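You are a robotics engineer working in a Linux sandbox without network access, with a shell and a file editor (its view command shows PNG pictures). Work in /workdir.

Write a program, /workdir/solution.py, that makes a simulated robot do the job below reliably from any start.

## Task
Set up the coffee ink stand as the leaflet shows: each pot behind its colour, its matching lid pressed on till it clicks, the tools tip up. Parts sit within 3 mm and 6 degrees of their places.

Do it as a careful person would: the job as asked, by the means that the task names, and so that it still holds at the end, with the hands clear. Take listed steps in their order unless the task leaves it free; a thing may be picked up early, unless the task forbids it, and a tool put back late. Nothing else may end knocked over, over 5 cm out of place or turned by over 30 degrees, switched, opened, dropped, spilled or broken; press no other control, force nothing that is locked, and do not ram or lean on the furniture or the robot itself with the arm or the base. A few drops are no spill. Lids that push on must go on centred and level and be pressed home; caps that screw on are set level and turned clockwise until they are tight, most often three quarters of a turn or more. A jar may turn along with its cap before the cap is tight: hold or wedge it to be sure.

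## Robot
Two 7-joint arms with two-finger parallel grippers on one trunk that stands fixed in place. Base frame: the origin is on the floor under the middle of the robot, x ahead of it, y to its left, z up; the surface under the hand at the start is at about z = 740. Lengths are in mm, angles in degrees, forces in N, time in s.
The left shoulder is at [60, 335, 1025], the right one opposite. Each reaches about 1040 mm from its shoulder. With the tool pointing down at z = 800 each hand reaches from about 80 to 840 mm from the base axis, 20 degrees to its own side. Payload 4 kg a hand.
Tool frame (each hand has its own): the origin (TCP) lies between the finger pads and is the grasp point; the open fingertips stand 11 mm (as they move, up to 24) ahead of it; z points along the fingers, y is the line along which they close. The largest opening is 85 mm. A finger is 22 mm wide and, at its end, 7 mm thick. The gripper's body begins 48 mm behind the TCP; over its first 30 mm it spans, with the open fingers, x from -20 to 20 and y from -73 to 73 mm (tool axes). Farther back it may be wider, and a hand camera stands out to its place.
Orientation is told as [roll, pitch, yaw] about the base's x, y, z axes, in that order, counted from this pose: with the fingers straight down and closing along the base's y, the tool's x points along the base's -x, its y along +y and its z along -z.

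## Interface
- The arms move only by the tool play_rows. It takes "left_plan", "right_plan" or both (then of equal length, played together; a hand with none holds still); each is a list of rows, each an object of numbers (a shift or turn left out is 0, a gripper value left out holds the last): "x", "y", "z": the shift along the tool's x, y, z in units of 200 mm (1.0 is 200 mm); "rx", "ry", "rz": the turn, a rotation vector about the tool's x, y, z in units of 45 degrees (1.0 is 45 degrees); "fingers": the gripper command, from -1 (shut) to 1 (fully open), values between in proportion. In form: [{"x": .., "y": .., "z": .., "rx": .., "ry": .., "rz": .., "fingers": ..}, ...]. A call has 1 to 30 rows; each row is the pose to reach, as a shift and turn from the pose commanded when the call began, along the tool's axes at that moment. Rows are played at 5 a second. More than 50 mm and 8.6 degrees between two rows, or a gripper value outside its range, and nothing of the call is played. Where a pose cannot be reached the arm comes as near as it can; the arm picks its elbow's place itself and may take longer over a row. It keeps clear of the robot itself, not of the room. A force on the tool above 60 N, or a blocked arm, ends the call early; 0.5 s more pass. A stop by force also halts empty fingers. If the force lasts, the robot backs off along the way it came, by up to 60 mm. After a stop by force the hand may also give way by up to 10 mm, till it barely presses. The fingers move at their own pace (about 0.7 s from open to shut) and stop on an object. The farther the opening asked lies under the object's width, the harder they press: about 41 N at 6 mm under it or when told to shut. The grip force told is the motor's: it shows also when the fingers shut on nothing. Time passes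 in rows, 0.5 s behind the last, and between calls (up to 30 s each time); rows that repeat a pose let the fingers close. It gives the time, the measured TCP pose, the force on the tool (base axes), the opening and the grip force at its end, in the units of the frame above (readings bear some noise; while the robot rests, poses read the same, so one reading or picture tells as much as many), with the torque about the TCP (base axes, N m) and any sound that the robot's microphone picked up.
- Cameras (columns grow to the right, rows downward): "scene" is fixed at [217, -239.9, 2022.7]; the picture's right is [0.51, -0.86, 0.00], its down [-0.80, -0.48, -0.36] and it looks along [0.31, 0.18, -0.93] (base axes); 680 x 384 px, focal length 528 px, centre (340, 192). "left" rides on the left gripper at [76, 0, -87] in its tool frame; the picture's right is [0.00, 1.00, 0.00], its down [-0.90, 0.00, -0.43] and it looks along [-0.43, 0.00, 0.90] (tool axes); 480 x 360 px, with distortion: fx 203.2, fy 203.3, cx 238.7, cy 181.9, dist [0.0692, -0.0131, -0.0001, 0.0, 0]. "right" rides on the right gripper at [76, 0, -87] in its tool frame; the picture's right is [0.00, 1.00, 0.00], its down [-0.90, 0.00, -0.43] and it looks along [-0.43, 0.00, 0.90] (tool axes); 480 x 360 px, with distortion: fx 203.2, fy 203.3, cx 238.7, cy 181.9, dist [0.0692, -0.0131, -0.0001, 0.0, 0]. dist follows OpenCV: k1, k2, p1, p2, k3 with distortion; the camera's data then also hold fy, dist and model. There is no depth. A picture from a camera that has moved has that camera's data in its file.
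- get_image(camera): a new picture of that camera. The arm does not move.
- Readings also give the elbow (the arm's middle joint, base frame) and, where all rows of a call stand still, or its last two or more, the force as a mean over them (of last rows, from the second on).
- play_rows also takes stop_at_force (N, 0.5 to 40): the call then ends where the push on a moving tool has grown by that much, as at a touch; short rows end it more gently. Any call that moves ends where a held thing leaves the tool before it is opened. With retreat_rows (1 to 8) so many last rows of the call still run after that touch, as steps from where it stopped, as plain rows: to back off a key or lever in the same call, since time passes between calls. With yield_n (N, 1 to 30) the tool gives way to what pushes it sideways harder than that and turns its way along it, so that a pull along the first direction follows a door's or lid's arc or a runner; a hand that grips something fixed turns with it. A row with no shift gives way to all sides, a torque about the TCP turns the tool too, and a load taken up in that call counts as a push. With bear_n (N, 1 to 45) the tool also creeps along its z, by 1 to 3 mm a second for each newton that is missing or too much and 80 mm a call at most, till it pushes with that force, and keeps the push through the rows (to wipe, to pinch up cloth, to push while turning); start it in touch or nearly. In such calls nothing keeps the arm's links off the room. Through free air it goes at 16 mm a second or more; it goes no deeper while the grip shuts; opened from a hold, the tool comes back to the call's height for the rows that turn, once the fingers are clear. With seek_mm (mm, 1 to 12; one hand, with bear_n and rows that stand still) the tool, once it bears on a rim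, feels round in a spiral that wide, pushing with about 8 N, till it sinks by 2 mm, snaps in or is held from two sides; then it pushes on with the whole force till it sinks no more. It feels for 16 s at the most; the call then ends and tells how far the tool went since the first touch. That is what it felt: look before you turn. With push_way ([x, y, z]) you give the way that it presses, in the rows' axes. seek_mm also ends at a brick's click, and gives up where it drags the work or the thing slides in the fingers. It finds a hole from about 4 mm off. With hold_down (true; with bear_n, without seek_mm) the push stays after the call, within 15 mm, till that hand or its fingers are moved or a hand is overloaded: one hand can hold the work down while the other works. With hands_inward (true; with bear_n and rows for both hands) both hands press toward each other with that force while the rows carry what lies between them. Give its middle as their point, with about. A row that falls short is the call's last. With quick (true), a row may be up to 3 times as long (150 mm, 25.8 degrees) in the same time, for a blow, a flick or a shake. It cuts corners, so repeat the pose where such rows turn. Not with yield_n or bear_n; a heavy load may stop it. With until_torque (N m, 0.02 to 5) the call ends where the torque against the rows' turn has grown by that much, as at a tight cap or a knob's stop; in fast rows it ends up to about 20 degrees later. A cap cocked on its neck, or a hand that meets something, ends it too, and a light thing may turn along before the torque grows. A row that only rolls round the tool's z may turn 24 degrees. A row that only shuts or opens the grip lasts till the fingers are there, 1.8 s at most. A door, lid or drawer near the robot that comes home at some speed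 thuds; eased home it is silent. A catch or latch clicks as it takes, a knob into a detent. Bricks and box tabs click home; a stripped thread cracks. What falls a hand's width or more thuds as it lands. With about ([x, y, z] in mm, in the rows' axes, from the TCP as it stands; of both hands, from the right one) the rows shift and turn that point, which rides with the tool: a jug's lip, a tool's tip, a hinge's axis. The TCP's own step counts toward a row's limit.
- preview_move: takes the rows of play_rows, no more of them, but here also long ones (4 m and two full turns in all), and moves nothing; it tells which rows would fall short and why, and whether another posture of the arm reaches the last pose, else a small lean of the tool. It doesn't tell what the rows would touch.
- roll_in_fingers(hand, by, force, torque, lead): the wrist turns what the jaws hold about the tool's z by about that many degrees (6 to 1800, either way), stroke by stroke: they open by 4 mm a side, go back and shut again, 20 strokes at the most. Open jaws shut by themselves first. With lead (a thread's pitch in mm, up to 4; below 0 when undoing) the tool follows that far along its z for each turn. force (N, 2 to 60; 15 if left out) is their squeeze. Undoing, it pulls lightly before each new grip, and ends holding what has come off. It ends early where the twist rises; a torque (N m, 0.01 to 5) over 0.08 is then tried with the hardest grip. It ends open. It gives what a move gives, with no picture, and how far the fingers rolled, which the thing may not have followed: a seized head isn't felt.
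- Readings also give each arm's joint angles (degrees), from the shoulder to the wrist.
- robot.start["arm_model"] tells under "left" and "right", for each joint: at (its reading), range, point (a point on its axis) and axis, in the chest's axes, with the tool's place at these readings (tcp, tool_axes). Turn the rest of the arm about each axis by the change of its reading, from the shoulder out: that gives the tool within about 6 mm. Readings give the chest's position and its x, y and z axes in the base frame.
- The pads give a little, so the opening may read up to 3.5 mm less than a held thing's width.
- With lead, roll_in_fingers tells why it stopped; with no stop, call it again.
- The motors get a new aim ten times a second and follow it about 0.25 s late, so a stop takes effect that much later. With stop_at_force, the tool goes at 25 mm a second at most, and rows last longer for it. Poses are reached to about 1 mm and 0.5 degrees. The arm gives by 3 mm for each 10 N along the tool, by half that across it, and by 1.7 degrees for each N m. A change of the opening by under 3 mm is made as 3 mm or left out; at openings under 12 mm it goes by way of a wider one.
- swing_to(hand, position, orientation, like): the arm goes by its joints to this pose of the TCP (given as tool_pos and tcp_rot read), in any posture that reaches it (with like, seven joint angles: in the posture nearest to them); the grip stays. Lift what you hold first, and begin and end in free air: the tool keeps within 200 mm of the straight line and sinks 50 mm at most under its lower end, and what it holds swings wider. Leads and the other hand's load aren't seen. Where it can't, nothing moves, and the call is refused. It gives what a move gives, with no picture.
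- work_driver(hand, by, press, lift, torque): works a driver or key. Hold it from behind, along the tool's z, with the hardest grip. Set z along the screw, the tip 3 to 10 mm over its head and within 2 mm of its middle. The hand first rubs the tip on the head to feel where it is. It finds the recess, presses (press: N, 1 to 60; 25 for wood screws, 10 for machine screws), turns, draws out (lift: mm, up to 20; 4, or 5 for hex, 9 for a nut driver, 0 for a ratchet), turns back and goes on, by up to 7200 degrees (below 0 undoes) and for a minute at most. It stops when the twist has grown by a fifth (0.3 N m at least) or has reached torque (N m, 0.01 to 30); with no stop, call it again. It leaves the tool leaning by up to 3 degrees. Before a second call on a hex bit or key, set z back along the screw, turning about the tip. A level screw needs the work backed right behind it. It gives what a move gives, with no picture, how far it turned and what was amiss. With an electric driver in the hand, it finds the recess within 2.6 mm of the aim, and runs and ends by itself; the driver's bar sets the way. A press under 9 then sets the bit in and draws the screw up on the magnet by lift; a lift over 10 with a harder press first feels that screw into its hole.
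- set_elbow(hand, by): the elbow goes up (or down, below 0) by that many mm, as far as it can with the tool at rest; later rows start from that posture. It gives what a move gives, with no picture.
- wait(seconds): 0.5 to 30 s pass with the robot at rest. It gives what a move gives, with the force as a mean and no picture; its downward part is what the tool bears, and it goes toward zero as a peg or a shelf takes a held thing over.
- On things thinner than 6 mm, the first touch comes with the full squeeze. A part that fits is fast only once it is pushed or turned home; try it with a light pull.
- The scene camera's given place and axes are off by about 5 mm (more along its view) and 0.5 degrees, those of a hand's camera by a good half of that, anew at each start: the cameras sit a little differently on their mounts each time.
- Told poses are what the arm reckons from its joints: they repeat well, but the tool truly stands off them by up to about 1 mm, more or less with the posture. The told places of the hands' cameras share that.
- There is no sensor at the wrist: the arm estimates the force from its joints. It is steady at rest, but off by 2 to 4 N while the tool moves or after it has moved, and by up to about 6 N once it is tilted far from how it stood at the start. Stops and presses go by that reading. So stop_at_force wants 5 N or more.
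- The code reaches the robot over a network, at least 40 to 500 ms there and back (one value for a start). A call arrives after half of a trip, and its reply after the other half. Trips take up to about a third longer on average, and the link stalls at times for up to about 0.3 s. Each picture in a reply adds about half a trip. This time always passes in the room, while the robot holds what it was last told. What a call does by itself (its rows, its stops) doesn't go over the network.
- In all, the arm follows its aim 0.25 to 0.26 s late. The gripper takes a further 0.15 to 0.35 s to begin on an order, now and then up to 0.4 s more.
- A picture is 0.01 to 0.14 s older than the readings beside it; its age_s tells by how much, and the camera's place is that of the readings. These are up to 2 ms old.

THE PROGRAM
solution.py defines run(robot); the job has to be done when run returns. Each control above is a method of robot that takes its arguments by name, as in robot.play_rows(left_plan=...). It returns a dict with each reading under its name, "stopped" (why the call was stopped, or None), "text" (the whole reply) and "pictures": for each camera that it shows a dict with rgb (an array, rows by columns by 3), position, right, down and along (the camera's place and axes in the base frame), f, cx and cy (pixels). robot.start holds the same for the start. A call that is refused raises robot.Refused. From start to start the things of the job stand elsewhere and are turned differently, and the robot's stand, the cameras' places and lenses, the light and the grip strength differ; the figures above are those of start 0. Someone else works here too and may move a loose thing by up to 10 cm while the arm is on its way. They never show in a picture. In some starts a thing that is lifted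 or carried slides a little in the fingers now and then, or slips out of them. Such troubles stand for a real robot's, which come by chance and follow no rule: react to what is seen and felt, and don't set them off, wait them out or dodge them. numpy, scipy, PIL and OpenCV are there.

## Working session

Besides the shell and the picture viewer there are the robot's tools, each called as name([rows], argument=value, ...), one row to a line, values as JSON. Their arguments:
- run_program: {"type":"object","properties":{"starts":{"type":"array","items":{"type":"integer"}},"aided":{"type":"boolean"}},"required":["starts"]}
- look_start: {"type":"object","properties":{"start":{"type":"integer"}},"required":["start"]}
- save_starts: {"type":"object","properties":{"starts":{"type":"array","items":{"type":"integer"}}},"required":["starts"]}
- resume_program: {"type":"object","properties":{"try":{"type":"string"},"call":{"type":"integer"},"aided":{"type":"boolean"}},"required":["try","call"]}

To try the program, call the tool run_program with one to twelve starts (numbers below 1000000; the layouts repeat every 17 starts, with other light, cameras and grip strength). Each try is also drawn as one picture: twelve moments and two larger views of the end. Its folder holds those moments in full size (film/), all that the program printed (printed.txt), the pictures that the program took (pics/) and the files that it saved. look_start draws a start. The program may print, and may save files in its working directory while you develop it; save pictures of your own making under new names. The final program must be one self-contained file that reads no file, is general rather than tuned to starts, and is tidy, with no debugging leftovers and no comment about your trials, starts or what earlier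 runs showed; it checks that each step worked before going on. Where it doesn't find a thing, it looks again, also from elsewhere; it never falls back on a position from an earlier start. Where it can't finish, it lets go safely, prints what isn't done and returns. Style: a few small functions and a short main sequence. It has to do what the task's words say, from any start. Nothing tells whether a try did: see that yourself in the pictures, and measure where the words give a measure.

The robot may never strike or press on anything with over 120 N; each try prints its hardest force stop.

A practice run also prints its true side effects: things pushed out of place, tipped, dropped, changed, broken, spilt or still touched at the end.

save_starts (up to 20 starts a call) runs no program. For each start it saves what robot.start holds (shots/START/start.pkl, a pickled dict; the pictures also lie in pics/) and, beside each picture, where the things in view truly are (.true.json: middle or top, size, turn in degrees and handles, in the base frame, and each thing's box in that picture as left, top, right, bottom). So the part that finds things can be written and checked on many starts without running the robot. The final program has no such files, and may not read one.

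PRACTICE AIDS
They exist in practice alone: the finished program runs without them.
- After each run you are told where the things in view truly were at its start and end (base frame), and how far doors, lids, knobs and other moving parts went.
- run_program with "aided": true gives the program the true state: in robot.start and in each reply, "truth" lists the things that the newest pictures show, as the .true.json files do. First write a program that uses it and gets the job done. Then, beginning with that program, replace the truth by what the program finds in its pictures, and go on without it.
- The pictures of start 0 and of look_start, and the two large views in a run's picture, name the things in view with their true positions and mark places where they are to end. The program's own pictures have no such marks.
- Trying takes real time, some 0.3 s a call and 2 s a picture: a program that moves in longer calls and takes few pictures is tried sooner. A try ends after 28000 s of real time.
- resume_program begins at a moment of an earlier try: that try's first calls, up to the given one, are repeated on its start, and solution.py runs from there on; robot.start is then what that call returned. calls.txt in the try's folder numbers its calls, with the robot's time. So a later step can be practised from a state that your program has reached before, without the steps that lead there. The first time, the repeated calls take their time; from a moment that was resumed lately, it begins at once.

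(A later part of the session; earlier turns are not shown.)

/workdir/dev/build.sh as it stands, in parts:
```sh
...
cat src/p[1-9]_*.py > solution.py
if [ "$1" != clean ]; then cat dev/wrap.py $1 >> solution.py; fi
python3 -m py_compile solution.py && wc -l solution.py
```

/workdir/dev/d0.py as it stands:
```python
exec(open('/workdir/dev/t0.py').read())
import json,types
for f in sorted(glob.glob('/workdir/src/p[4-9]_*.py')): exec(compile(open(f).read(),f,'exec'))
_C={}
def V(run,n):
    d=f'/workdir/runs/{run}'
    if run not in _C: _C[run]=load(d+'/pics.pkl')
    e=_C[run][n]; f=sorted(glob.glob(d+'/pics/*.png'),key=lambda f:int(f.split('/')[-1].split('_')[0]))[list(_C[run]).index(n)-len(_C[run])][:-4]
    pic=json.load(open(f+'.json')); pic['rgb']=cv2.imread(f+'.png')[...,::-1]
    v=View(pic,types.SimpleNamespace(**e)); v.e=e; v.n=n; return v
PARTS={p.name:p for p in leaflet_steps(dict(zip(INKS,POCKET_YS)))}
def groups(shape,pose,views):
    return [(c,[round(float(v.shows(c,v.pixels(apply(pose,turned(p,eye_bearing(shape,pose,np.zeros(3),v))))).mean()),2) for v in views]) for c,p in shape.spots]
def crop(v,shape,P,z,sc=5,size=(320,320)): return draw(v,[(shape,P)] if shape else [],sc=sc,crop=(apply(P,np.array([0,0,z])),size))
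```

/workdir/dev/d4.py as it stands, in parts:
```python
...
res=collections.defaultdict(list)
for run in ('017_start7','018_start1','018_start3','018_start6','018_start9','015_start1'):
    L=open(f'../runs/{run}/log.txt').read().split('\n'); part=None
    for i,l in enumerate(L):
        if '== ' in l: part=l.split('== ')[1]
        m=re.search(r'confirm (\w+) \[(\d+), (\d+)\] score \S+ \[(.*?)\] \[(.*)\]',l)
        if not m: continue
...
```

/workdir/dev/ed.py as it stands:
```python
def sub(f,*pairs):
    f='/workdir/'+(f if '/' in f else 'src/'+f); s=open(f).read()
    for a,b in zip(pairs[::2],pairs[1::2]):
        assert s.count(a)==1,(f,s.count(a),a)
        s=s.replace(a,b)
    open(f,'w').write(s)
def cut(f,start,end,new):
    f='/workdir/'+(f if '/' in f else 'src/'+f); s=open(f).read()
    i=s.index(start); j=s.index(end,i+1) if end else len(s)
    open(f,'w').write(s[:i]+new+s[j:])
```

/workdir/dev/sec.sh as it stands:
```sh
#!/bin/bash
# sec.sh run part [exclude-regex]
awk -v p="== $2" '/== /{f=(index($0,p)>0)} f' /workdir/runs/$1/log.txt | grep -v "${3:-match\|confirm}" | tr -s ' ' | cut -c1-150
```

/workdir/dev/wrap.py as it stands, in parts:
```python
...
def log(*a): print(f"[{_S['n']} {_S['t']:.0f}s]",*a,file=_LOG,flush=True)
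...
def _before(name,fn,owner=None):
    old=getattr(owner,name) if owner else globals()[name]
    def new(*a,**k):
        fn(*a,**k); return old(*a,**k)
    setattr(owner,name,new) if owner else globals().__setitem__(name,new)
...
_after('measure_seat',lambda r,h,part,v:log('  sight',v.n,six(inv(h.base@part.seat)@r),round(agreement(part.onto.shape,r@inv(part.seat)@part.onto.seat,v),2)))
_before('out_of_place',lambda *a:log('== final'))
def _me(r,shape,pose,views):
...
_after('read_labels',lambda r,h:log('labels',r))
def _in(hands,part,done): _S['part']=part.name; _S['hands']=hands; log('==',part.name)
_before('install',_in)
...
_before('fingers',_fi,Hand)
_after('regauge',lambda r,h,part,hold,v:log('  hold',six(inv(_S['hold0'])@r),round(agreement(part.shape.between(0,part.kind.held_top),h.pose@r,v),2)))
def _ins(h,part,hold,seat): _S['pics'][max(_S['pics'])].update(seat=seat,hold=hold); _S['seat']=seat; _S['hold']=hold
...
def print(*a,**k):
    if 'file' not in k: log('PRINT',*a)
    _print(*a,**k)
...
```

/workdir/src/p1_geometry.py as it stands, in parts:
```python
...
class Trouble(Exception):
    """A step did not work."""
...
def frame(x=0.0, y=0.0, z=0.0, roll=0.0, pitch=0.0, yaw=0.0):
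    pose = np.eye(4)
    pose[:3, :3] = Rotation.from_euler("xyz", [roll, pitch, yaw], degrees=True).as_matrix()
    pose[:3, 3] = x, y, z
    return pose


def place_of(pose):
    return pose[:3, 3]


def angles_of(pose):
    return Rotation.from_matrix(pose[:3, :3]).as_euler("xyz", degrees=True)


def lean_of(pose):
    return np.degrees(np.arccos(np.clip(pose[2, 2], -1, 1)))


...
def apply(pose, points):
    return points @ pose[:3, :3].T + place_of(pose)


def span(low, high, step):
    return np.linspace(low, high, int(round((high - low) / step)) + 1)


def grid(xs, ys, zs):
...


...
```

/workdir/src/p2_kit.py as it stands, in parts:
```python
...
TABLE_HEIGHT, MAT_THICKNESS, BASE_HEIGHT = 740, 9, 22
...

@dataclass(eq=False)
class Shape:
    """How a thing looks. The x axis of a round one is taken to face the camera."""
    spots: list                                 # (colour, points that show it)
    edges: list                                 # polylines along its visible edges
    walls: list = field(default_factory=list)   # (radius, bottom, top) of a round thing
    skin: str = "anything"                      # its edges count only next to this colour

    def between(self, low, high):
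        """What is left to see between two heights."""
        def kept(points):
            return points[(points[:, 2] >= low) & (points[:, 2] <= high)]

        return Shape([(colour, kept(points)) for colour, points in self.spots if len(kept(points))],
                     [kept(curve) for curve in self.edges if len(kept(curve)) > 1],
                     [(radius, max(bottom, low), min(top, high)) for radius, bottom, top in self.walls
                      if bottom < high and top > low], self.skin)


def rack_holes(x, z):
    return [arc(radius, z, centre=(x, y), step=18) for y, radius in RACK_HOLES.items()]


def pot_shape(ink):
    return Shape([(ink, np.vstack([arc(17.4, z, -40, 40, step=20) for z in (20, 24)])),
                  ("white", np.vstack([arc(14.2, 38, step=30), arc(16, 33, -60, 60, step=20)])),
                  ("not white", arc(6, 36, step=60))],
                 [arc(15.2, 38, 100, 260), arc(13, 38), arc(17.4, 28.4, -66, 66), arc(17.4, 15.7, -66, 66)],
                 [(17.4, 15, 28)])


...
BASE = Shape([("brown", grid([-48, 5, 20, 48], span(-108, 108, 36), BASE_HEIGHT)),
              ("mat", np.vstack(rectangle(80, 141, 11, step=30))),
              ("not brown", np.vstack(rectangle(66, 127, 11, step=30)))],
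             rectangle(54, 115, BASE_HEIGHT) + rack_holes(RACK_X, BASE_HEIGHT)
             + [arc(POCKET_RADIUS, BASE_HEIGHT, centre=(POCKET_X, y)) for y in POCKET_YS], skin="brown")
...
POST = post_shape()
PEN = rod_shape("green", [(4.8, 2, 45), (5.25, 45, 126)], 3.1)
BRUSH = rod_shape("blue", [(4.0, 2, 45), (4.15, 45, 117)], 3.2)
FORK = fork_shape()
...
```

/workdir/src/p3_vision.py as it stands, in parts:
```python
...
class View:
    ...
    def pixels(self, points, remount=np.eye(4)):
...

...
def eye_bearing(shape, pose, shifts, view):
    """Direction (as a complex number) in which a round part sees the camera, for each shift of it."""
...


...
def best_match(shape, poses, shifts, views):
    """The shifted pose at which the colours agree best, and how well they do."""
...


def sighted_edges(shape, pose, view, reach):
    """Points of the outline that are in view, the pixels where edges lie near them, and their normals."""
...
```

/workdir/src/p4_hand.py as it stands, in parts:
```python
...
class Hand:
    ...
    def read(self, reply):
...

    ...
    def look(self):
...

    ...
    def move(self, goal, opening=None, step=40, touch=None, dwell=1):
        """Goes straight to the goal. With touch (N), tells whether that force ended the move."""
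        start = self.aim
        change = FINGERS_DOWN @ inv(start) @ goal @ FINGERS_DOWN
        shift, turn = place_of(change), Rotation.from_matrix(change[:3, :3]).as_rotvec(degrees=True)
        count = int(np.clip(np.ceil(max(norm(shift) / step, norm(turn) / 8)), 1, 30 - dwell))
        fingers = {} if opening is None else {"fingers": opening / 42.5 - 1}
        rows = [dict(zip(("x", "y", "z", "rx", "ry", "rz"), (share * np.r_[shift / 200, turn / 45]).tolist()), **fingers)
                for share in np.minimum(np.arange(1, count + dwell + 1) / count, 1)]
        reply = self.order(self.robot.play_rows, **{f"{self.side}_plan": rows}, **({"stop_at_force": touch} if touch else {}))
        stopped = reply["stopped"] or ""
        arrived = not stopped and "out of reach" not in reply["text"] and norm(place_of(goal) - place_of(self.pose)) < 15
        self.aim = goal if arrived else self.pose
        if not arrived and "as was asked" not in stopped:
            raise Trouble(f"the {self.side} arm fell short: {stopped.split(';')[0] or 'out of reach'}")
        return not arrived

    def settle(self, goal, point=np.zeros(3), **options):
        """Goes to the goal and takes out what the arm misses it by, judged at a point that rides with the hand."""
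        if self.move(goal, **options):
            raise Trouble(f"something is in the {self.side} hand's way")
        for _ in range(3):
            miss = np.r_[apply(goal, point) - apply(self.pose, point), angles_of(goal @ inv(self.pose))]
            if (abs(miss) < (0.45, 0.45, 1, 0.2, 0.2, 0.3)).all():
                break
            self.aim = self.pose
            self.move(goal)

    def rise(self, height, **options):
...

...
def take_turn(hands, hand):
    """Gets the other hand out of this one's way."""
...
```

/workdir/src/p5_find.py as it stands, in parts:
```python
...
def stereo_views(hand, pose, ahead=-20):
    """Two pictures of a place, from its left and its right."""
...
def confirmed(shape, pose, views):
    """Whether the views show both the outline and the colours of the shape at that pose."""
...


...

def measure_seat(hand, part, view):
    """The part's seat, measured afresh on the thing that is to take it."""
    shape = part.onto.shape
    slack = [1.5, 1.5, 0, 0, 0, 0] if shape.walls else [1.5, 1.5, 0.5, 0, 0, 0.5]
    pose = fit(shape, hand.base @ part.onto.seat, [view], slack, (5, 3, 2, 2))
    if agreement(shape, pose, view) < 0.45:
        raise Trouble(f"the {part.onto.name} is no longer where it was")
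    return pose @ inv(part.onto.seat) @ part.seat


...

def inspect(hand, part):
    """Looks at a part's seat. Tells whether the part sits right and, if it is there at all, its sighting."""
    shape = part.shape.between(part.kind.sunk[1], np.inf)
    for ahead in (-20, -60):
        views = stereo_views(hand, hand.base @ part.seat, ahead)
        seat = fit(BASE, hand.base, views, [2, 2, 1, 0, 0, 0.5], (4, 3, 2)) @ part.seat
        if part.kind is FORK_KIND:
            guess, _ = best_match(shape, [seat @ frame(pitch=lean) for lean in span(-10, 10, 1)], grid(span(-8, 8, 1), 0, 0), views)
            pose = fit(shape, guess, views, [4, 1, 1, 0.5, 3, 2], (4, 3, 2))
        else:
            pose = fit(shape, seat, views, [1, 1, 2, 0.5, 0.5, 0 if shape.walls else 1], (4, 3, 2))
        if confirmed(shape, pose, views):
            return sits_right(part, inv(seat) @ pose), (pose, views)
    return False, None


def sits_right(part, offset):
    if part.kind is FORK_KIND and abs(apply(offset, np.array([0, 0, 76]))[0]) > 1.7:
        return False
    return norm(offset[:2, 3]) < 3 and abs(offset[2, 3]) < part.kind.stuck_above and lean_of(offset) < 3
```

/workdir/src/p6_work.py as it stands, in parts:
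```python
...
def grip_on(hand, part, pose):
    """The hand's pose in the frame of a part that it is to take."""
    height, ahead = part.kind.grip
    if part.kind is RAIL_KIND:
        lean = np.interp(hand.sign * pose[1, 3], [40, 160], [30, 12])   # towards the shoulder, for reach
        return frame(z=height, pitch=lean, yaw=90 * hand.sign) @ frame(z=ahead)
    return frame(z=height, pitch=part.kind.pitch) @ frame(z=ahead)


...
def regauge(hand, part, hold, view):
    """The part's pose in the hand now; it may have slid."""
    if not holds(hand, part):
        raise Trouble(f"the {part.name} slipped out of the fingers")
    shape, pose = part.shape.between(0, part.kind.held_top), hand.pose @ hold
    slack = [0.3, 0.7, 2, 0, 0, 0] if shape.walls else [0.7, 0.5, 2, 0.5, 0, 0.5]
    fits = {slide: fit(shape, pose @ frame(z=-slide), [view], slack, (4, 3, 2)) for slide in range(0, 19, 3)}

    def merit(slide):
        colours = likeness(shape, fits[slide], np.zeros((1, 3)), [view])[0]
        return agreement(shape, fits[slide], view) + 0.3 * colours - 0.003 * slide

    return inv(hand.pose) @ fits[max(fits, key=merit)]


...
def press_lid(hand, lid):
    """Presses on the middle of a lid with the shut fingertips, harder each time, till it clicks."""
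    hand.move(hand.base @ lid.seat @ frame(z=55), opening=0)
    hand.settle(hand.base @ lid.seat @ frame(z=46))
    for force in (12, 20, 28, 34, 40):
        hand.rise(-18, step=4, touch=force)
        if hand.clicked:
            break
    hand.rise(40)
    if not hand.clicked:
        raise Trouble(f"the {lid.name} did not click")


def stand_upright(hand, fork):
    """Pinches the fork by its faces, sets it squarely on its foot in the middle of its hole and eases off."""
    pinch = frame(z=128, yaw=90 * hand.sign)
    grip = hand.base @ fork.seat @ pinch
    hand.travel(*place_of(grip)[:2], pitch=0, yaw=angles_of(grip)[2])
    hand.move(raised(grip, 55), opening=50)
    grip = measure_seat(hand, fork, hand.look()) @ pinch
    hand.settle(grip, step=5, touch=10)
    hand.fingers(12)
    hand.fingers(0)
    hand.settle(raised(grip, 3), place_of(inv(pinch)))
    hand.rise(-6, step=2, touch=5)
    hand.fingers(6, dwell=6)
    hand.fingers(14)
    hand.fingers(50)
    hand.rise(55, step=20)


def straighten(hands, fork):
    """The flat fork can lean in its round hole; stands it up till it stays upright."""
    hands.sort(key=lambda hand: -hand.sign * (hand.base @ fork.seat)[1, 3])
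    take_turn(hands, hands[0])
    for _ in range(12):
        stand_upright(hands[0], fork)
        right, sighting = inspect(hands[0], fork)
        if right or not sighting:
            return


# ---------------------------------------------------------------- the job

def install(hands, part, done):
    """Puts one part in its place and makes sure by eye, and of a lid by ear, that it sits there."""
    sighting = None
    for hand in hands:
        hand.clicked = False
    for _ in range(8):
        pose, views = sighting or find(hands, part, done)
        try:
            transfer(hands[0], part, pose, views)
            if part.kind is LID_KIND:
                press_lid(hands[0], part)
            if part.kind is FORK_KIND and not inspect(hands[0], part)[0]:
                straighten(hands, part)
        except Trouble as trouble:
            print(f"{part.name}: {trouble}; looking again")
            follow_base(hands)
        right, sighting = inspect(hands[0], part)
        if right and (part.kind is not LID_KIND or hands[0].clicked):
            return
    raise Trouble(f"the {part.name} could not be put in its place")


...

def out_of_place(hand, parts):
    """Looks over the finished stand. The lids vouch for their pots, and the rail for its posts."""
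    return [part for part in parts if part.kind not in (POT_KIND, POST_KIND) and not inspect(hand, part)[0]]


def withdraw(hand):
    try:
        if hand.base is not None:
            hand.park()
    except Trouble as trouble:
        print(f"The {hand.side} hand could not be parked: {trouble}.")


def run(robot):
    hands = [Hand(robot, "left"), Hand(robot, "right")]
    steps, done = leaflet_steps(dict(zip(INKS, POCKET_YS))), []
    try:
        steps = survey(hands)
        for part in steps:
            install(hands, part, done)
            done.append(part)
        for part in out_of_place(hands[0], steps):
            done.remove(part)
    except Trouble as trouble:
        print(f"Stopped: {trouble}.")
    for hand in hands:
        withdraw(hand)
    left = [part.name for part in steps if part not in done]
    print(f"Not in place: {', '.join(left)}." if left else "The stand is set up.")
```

```bash
cd /workdir/dev; cat > d5.py <<'E'
exec(open('d0.py').read())
import re,collections
MID={'pot':19,'lid':6,'post':33,'rail':5,'pen':77,'brush':79,'fork':76}
res=collections.defaultdict(list)
for run in ['018_start1','018_start3','018_start6','018_start9']+[f'021_start{k}' for k in (8,12,13,15,16,25)]:
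    L=open(f'../runs/{run}/log.txt').read().split('\n'); cnt=collections.Counter()
    for i,l in enumerate(L):
        m0=re.search(r'SEAT ([a-z ]+) \[',l)
        if not m0: continue
        part=PARTS[m0[1]]; k=part.name.split()[-1]; cnt[k]+=1
        if cnt[k]>(5 if k=='fork' else 2): continue
        m=re.search(r'confirm (\w+) \[(\d+), (\d+)\]',L[i-1]); vs=[V(run,int(m[2])),V(run,int(m[3]))]; B=vs[0].e['base']
        T=vs[1].e['truth']; t=min([t for t in T if t['name'].split()[-1]==k],key=lambda t:norm(t['centre']-place_of(B@part.seat))); b=[t for t in T if t['name']=='ink stand base'][0]
        true=np.subtract(t['centre'],b['centre'])[:2]-part.seat[:2,3]
        seat=fit(BASE,B,vs,[2,2,1,0,0,.5],(4,3,2))@part.seat
        shape=part.shape.between(part.kind.sunk[1],999)
        if k=='fork':
            g,_=best_match(shape,[seat@frame(pitch=l) for l in span(-8,8,.5)],grid(span(-2,2,1),0,0),vs)
            P=fit(shape,g,vs,[1.5,1,1,.5,.5,1],(4,3,2))
        else: P=fit(shape,seat,vs,[1,1,2,.5,.5,0 if shape.walls else 1],(4,3,2))
        o=inv(seat)@P
        res[k].append(np.r_[apply(o,np.array([0,0,MID[k]]))[:2]-true,o[2,3],angles_of(o)[:2],true])
for k,r in res.items():
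    r=np.array(r); print(k.ljust(6),len(r),'mean',r.mean(0),'sd',r.std(0),'max',abs(r[:,:3]).max(0),norm(r[:,5:],axis=1).max().round(1))
r=np.array(res['fork']); u=abs(r[:,5])<3; print('upright',r[u].mean(0),r[u].std(0))
E
python3 d5.py
```

```text
pot    20 mean [-0.54  0.16  0.36 -0.    0.4   0.75 -0.2 ] sd [0.3  0.37 0.23 0.13 0.14 0.43 0.56] max [1.01 1.09 0.77] 1.8
lid    20 mean [ 0.35 -0.04  0.06  0.02  0.09  0.3   0.1 ] sd [0.63 0.42 0.58 0.09 0.31 0.56 0.49] max [2.04 0.91 2.09] 1.1
post   20 mean [ 0.51  0.08 -0.28 -0.03 -0.02 -0.1  -0.15] sd [0.51 0.51 0.32 0.12 0.14 0.62 0.65] max [1.1  0.8  0.72] 1.4
rail   15 mean [ 0.58  0.1   0.68  0.03 -0.05 -0.07 -0.27] sd [0.3  0.41 0.33 0.07 0.14 0.77 0.77] max [1.13 0.96 1.59] 2.2
pen    15 mean [ 0.64  0.    1.15 -0.14  0.17 -0.27 -0.13] sd [0.6  0.38 0.4  0.11 0.15 0.68 0.72] max [1.22 0.69 2.3 ] 1.4
brush  15 mean [ 0.52  0.07  1.29 -0.14  0.1  -0.4  -0.07] sd [0.4  0.49 0.36 0.22 0.15 0.71 0.77] max [1.31 0.79 1.96] 1.4
fork   41 mean [ 0.84  0.35  0.94 -0.02 -0.72 -0.71 -0.27] sd [0.46 0.44 0.37 0.23 3.17 3.96 0.77] max [1.87 0.92 1.61] 8.1
upright [ 0.81  0.39  0.89 -0.06 -0.53 -0.67 -0.26] [0.41 0.4  0.34 0.14 0.87 1.19 0.84]
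```

```bash
cd /workdir/dev; cat > st.py <<'E'
import re,glob,sys,collections,numpy as np
np.set_printoptions(precision=2,suppress=True,linewidth=200)
R=collections.defaultdict(lambda:collections.defaultdict(list))
vec=lambda s:np.array(list(map(float,s.replace(',',' ').split())))
for d in [d for a in sys.argv[1:] for d in glob.glob(f'/workdir/runs/{a}*')]:
    base={}
    for l in open(d+'/log.txt'):
        v=re.findall(r'\[([-\d. ,]+)\]',l)
        if 'calib' in l: base[l.split()[3]]=vec(v[0])
        if '== ' in l: k=l.split()[-1]; seen=set(); R[k]['tries'].append(0)
        def first(key,val):
            if key not in seen: seen.add(key); R[k][key].append(val)
        if 'picked' in l and len(v)>1:
            b=base[l.split()[3]]; first('true-pick',vec(v[1])+[b[0]-565,b[1]-round(b[1]/50)*50,b[2]-749])
        if ' sight' in l: first('sight',np.r_[vec(v[0])[:2],float(l.split()[-1])])
        if ' hold' in l: h=vec(v[0])[:3]
        if 'down 7' in l: first('hold',h); R[k]['tries'][-1]+=1
for k,r in R.items():
    if k=='final': continue
    print(k.ljust(6),np.bincount(r['tries']),*[f'{key} {np.median(r[key],0)}±{np.std(r[key],0)}' for key in ('true-pick','hold','sight') if r[key]],'minagree',np.min(r['sight'],0)[2])
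E
python3 st.py 021
```

```text
pot    [ 0 27  2  3] true-pick [ 0.35  0.1  -0.35]±[0.36 0.6  0.27] hold [-0.4   0.15  0.2 ]±[0.19 0.52 0.73] sight [ 0.1  -0.05  0.94]±[0.33 0.3  0.03] minagree 0.87
lid    [ 0 31] true-pick [-0.1  0.8  0.2]±[0.28 1.15 0.37] hold [-0.2  0.9 -0.1]±[0.21 1.14 0.49] sight [ 0.8  -0.1   0.94]±[0.41 0.64 0.02] minagree 0.89
post   [ 0 12] true-pick [ 0.35  0.1  -0.6 ]±[0.43 0.6  0.2 ] hold [ 0.05  0.1  -0.15]±[0.1  0.48 0.22] sight [ 0.45 -0.4   1.  ]±[0.45 0.39 0.  ] minagree 0.99
rail   [0 5 1] true-pick [-0.05 -0.05 -0.8 ]±[0.75 0.4  0.26] hold [-0.4  -0.3  -1.85]±[0.81 0.46 1.61] sight [ 0.3  -0.1   0.94]±[0.25 0.75 0.01] minagree 0.91
pen    [0 6] true-pick [-0.55  0.75 -0.35]±[0.2  0.99 0.13] hold [ 0.   0.6 -0.9]±[0.1  0.78 0.55] sight [ 1.5  -0.35  0.99]±[0.61 0.41 0.01] minagree 0.98
brush  [0 5 1] true-pick [-0.55  0.85 -0.3 ]±[0.42 0.86 0.22] hold [-0.1   0.55 -0.55]±[0.09 0.64 0.28] sight [ 1.3  -0.2   0.99]±[0.69 0.65 0.01] minagree 0.98
fork   [0 3 2 0 0 0 1] true-pick [-0.5   0.25 -0.2 ]±[0.39 0.89 0.29] hold [-0.9  -0.05  0.15]±[0.8  0.21 1.23] sight [ 1.15 -0.3   0.98]±[0.72 0.7  0.02] minagree 0.94
```

```bash
cd /workdir; for a in "021_start25 brush" "021_start8 fork" "021_start16 fork" "021_start12 rail"; do dev/sec.sh $a "match\|confirm" | sed '/SEAT/q' | cut -d' ' -f3- | awk '!/hold/||(++n==1||n>=4)'; done; grep -h SLIP runs/021_*/log.txt | tr -s ' ' | cut -c1-140 | grep -v "fork" | head
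```

```text
== brush
picked right [ 694.5 -168.5 749.4 0.1 -0.2 0.2] w 8.7 f 38.7 true-this [ 0.5 -0.5 -0.4] tilt 1
hold [-0.1 0.7 -0.1 -0. 0. -0. ] 0.94
sight 577 [ 0.5 -1.3 -0.1 -0. 0. 0.1] 1.0
hold [-0. 0.7 -0.5 0. 0. -0. ] 1.0
hold [ 0.1 0.7 -0.5 -0. 0. -0. ] 1.0
down 7 True [-0.2 -1.1 14. ] F [2.4, 0.7, 0.9]
hold [-0. 0.5 -2. -0. 0. -0. ] 0.95
down 7 True [ 0.2 0.1 -0. ] F [1.7, 0.7, 1.8]
SEAT brush [-0.7 -0.3 1.2 0. -0.1 -0. ] True true-this [ 1.2 -2.5 -0.2] tilt 0
== fork
picked right [ 696.5 -241.5 749.2 0.1 -0.2 -0.1] w 22.1 f 32.6 true-this [-1.5 0.5 -0.2] tilt 1
hold [-1.4 0.1 1. 0.8 0. -0.2] 0.95
sight 591 [-0.1 -0.5 0.1 0. 0. 0.1] 0.99
hold [-1.4 0.1 1.1 0.8 0. -0.2] 0.92
hold [-1.4 0.1 1. 0.8 -0. -0.2] 0.97
down 7 False [ 1.5 0.5 -0. ] F [-1.7, 2.3, 3.5]
SEAT fork [ 0. -0.3 0.7 0. -0.3 1.7] True true-this [-1.2 1.8 -0.2] tilt 0
== fork
picked right [ 696.5 -240.7 749.3 0.1 -0.2 -0. ] w 21.8 f 32.8 true-this [-2.5 -0.3 -0.3] tilt 0
hold [-3.4 -0.3 4.6 -0.1 0. -0.1] 0.95
sight 682 [ 0.6 -0.8 0.1 0. 0. 0.4] 0.99
hold [-0.7 -0.2 0.1 0.3 0. -0. ] 0.91
hold [-2. -0.1 -2.7 0.4 0. -0. ] 0.97
down 7 True [ 3.2 0. -0.3] F [0.5, 1.9, 0.4]
SEAT fork [ 4.1 -1.2 1.6 -0.8 -1.3 0.7] False true-this [ 1.6 -0.3 -0.3] tilt 0
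== rail
picked left [759.5 150.8 757.4 0.2 -0.2 0.3] w 27.9 f 36.9 true-this [-0.5 -0.8 -0.4] tilt 0
hold [-0.2 -0.9 -0.5 -0.3 0. -0.1] 0.99
sight 519 [ 0.3 -0.3 -0.3 0. 0. 0. ] 0.95
hold [-0.2 -1. -2.9 -0.1 0. 0. ] 0.96
hold [-0.2 -0.9 -2.9 -0.2 0. 0. ] 0.92
SLIP rail 8.4s after grip, at [598.8 7.1 856.5] change [ 0.4 -0.3 -2.4 1. 0. ] now [599.0, 1.0, 835.0] 1 -90.0 
SLIP rail 13.4s after grip, at [599.5 6.9 844.8] change [-0.8 0.7 0.7 3. 0. ] now [599.0, 0.0, 824.0] 4 -90.0 touch
down 7 True [0.4 0.6 9.4] F [0.7, 0.4, -1.0]
hold [-0.3 -0.3 -2.8 2.9 0. 0.2] 0.9
SLIP rail 16.1s after grip, at [600.3 8.4 856.5] change [-0.5 -0.3 0.3 -3. 0. ] now [600.0, 1.0, 836.0] 1 -90.0 
down 7 True [ 1.9 -0.3 2.8] F [0.3, -0.2, -0.5]
SEAT rail [ 1.3 0.1 0.6 -0. -0. -0.1] True true-this [ 2.2 -1.1 0.7] tilt 0
[523 613s] SLIP rail 8.4s after grip, at [598.8 7.1 856.5] change [ 0.4 -0.3 -2.4 1. 0. ] now [599.0, 1.0, 835.0] 1 -90.0 
[527 618s] SLIP rail 13.4s after grip, at [599.5 6.9 844.8] change [-0.8 0.7 0.7 3. 0. ] now [599.0, 0.0, 824.0] 4 -90.0 touch
[530 620s] SLIP rail 16.1s after grip, at [600.3 8.4 856.5] change [-0.5 -0.3 0.3 -3. 0. ] now [600.0, 1.0, 836.0] 1 -90.0 
[280 358s] SLIP lid 4.7s after grip, at [579.1 -77.4 835.8] change [-0.3 0.6 -0.1 4. 0. ] now [581.0, -77.0, 816.0] 4 -78.0 
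[545 702s] SLIP rail 2.6s after grip, at [638.2 105.4 861.7] change [-0.2 -0.7 -2.3 1. 0. ] now [639.0, 98.0, 842.0] 1 -90.0 
[468 528s] SLIP rail 4.9s after grip, at [638.1 -41.3 862.4] change [ 0.1 -0.3 -3.2 1. 0. ] now [638.0, -50.0, 840.0] 1 -90.0 
```

```bash
cd /workdir/dev; cat > d6.py <<'E'
exec(open('d0.py').read())
import re,collections
kind=sys.argv[1]; H={'pot':0,'lid':0,'post':2,'pen':0,'brush':0,'fork':0}[kind]
acc=collections.defaultdict(list)
for run in ['018_start1','018_start3','018_start6','018_start9']+[f'021_start{k}' for k in (8,10,12,13,15,16,25,42)]:
    L=open(f'../runs/{run}/log.txt').read().split('\n')
    for l in L:
        if '== ' in l: name=l.split('== ')[1]; new=True
        if 'picked' in l and new and name.split()[-1]==kind:
            new=False; n=int(l[1:].split()[0]); V(run,3); ns=[k for k in _C[run] if k<n][-4:]; vs=[V(run,k) for k in ns]; B=vs[0].e['base']
            P0=np.array(list(map(float,re.findall(r'\[([-\d. ,]+)\]',l)[0].split())))
            t=min([t for t in vs[1].e['truth'] if t['name'].split()[-1]==kind],key=lambda t:norm(t['centre']-P0[:3]))
            if t['yaw']!=-90 or t['centre'][0]%5: continue
            P=B@frame(t['centre'][0]-565,t['centre'][1]-round(B[1,3]/50)*50,H); sh=PARTS[name].shape.between(PARTS[name].kind.sunk[0],999)
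            for j,v in enumerate(vs):
                Q=fit(sh,P,[v],[0,2,0,0,0,0],(4,2.5))
                b=eye_bearing(sh,Q,np.zeros(3),v)
                subs=[Shape([],[e],[(1,0,0)] if sh.walls else []) for e in sh.edges]+[Shape([],[],[w]) for w in sh.walls]
                for i,s in enumerate(subs):
                    pts,found,nm=sighted_edges(s,Q,v,3)
                    k=norm(pts[:,:2],axis=1)>1.5; pts,found,nm=pts[k],found[k],nm[k]
                    px=v.pixels(apply(Q,pts)); d=pts*[1,1,0]/norm(pts[:,:2],axis=1)[:,None] if i>=len(sh.edges) else np.array([0,0,1.])
                    g=((v.pixels(apply(Q,pts+d))-px)*nm).sum(1); r=((found-px)*nm).sum(1); k=np.isfinite(r)
                    if k.sum()>3: acc[(i,max(j,1))].append((r[k]*g[k]).sum()/(g[k]**2).sum())
for i in sorted({k[0] for k in acc}): print(kind,i,'dz' if i<len(sh.edges) else 'dr',['%.2f±%.2f(%d)'%(np.median(acc[i,j]),np.std(acc[i,j]),len(acc[i,j])) for j in (1,2,3) if acc[i,j]])
E
for k in pot lid post pen brush; do python3 d6.py $k & done; wait
```

```text
pen 0 dz ['0.30±0.93(20)', '0.52±0.46(10)', '-0.34±0.27(10)']
pen 1 dr ['1.13±0.37(20)', '0.98±0.30(10)', '0.61±0.24(10)']
pen 2 dr ['-0.33±0.10(20)', '-0.22±0.08(10)', '-0.03±0.08(10)']
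brush 0 dz ['0.51±0.52(20)', '0.13±0.52(10)', '0.73±0.39(10)']
brush 1 dr ['0.97±0.24(20)', '0.80±0.33(10)', '0.46±0.20(10)']
brush 2 dr ['-0.29±0.08(20)', '-0.19±0.07(10)', '-0.05±0.07(10)']
post 0 dz ['0.39±1.41(40)', '0.01±0.80(20)', '-0.23±0.54(20)']
post 1 dz ['-0.39±1.00(40)', '-0.04±0.48(20)', '-0.10±0.22(20)']
post 2 dz ['0.32±0.85(40)', '0.12±0.52(20)', '-0.68±0.32(20)']
post 3 dr ['-0.16±0.10(40)', '-0.04±0.08(20)', '-0.07±0.07(20)']
post 4 dr ['-0.38±0.27(40)', '-0.23±0.19(20)', '-0.18±0.16(20)']
lid 0 dz ['0.11±0.80(68)', '0.11±0.75(34)', '0.08±0.55(34)']
lid 1 dz ['0.96±1.06(68)', '0.49±1.05(34)', '0.13±0.74(34)']
lid 2 dr ['-0.21±0.23(68)', '-0.13±0.15(34)', '0.01±0.34(34)']
pot 0 dz ['0.59±0.98(74)', '0.04±0.64(37)', '-1.00±0.43(37)']
pot 1 dz ['0.48±1.01(74)', '0.43±0.56(37)', '0.25±0.47(37)']
pot 2 dz ['-0.42±1.42(74)', '-0.73±1.12(37)', '-0.09±0.70(37)']
pot 3 dz ['-0.21±1.40(74)', '-0.66±1.22(37)', '-0.32±0.80(37)']
pot 4 dr ['-0.02±0.36(74)', '-0.07±0.47(37)', '0.16±0.20(37)']
```

```bash
cd /workdir/dev; python3 - <<'E'
from ed import *
sub('p2_kit.py','[arc(15.2, 38, 100, 260), arc(13, 38), arc(17.4, 28.4, -66, 66), arc(17.4, 15.7, -66, 66)]','[arc(14.7, 38, 100, 260), arc(13, 38), arc(17.4, 28.1, -66, 66), arc(17.4, 15.4, -66, 66)]',
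'(5.25, 45, 126)','(5.25, 45, 126.5)','(4.15, 45, 117)','(4.15, 45, 117.7)')
cut('p2_kit.py','''@dataclass(eq=False)
class Kind''','''@dataclass(eq=False)
class Part''','''@dataclass(eq=False)
class Kind:
    """How one kind of part is handled."""
    width: float            # between the fingers
    height: float
    grip: tuple             # height of the grip on the part, and how far ahead of the TCP it lies
    pitch: float            # of the hand
    lift: float             # of its foot above the mat while it is carried
    depth: float            # how far it goes down into or onto its seat
    rests: tuple = (0,)     # heights of its foot above the mat at which it may stand ready
    sunk: tuple = (0, 0)    # how much of it is hidden where it stands ready, and in its seat
    play: float = 3         # how far its middle may be seen off its place

    @property
    def stuck_above(self):
        """Higher than this over its seat, the part rests on a rim."""
        return max(3, self.depth / 10)


POT_KIND = Kind(35, 38, (26, 17), -15, 54, 14, (0, -MAT_THICKNESS, BASE_HEIGHT), (0, 14))
LID_KIND = Kind(37, 12, (3, 23), -8, 62, 7, (0, -MAT_THICKNESS, BASE_HEIGHT), play=3.5)
POST_KIND = Kind(16, 66, (39, 10), -30, 50, 12, (2,), (12, 12))
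RAIL_KIND = Kind(28, 10, (-4, 24), 0, 90, 12, (8, 0))
PEN_KIND = Kind(11, 154, (106, 6), -30, 90, 66, sunk=(45, 68), play=2.5)
BRUSH_KIND = Kind(9, 158, (106, 6), -30, 90, 66, sunk=(45, 68), play=2.5)
FORK_KIND = Kind(22, 152, (117, 6), -30, 90, 66, sunk=(45, 68), play=2.1)


''')
cut('p4_hand.py','''        stopped = reply["stopped"] or ""''','    def settle(','''        stopped = reply["stopped"] or ("out of reach" if "out of reach" in reply["text"] else "")
        self.aim = self.pose if stopped else goal
        if stopped and "as was asked" not in stopped:
            raise Trouble(f"the {self.side} arm fell short ({stopped.split(';')[0]})")
        if not touch and norm(place_of(goal) - place_of(self.pose)) > 12:
            raise Trouble(f"the {self.side} arm is held up")
        return bool(stopped)

''')
cut('p5_find.py','def inspect',None,'''def inspect(hand, part):
    """Looks at a part's seat. Tells whether the part sits right and, if it is there at all, its sighting."""
    shape = part.shape.between(part.kind.sunk[1], np.inf)
    for ahead in (-20, -60):
        views = stereo_views(hand, hand.base @ part.seat, ahead)
        guess = seat = measure_base(hand, views) @ part.seat
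        if part.kind is FORK_KIND:
            leaning = [seat @ frame(pitch=lean) for lean in span(-9, 9, 0.5)]
            guess, _ = best_match(shape, leaning, grid(span(-2, 2, 1), 0, 0), views)
        pose = fit(shape, guess, views, [1.2, 1, 2, 0.5, 0.5, 0 if shape.walls else 1], (4, 3, 2))
        if confirmed(shape, pose, views):
            return sits_right(part, inv(seat) @ pose), (pose, views)
    return False, None


def sits_right(part, offset):
    middle = place_of(offset @ frame(z=part.kind.height / 2))
    return norm(middle[:2]) < part.kind.play and abs(offset[2, 3]) < part.kind.stuck_above and lean_of(offset) < 4


''')
sub('p5_find.py','def measure_seat','''def measure_base(hand, views):
    return fit(BASE, hand.base, views, [2, 2, 1, 0, 0, 0.5], (4, 3, 2))


def measure_seat''')
sub('p6_work.py','''        return frame(z=height, pitch=lean, yaw=90 * hand.sign) @ frame(z=ahead)''',
'''        lowest = 2 + 11 * np.sin(np.radians(lean)) - (inv(hand.base) @ pose)[2, 3]
        return frame(z=max(height, lowest), pitch=lean, yaw=90 * hand.sign) @ frame(z=ahead)''',
'shape, pose = part.shape.between(0, part.kind.held_top), hand.pose @ hold','shape, pose = part.shape.between(0, 90), hand.pose @ hold',
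'slack = [0.3, 0.7, 2, 0, 0, 0] if shape.walls else [0.7, 0.5, 2, 0.5, 0, 0.5]','slack = [0.7, 0.5, 2, 0.5, 0, 0.5] if part.kind is RAIL_KIND else [0.15, 0.7, 2, 0, 0, 0]',
'hand.rise(-18, step=4, touch=force)','hand.rise(-14 - 0.6 * force, step=4, touch=force)',
'grip = measure_seat(hand, fork, hand.look()) @ pinch','grip = measure_base(hand, [hand.look()]) @ fork.seat @ pinch',
'hand.rise(-6, step=2, touch=5)','hand.rise(-4, step=2, touch=5)',
'''def install(hands, part, done):
    """Puts one part in its place and makes sure by eye, and of a lid by ear, that it sits there."""
    sighting = None
''','''def install(hands, part, done, sighting=None):
    """Puts one part in its place and makes sure by eye, and of a lid by ear, that it sits there."""
''')
cut('p6_work.py','def straighten','# -----','''def straighten(hands, fork):
    """The flat fork can lean in its round hole; stands it up till it stays upright."""
    for _ in range(12):
        right, sighting = inspect(hands[0], fork)
        if right or not sighting:
            return
        hands.sort(key=lambda hand: -hand.sign * (hand.base @ fork.seat)[1, 3])
        take_turn(hands, hands[0])
        stand_upright(hands[0], fork)


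''')
cut('p6_work.py','def out_of_place','def withdraw','''def still_right(hands, part, done):
    """A last look at a part. A tool that has shifted is set in again."""
    right, sighting = inspect(hands[0], part)
    if not right and part.onto.kind is RAIL_KIND:
        install(hands, part, done, sighting)
        return True
    return right


''')
sub('p6_work.py','''        for part in out_of_place(hands[0], steps):
            done.remove(part)
''','''        for part in steps:
            if part.kind not in (POT_KIND, POST_KIND):      # the lids and the rail vouch for what is under them
                done.remove(part)
                done += [part] if still_right(hands, part, done) else []
''')
sub('dev/wrap.py',"_before('out_of_place',lambda *a:log('== final'))","_before('still_right',lambda h,p,d:p.name=='black lid' and log('== final'))",'def _in(hands,part,done):','def _in(hands,part,done,s=None):','part.shape.between(0,part.kind.held_top)','part.shape.between(0,90)')
E
cd ..; dev/build.sh
```

```text
958 solution.py
```

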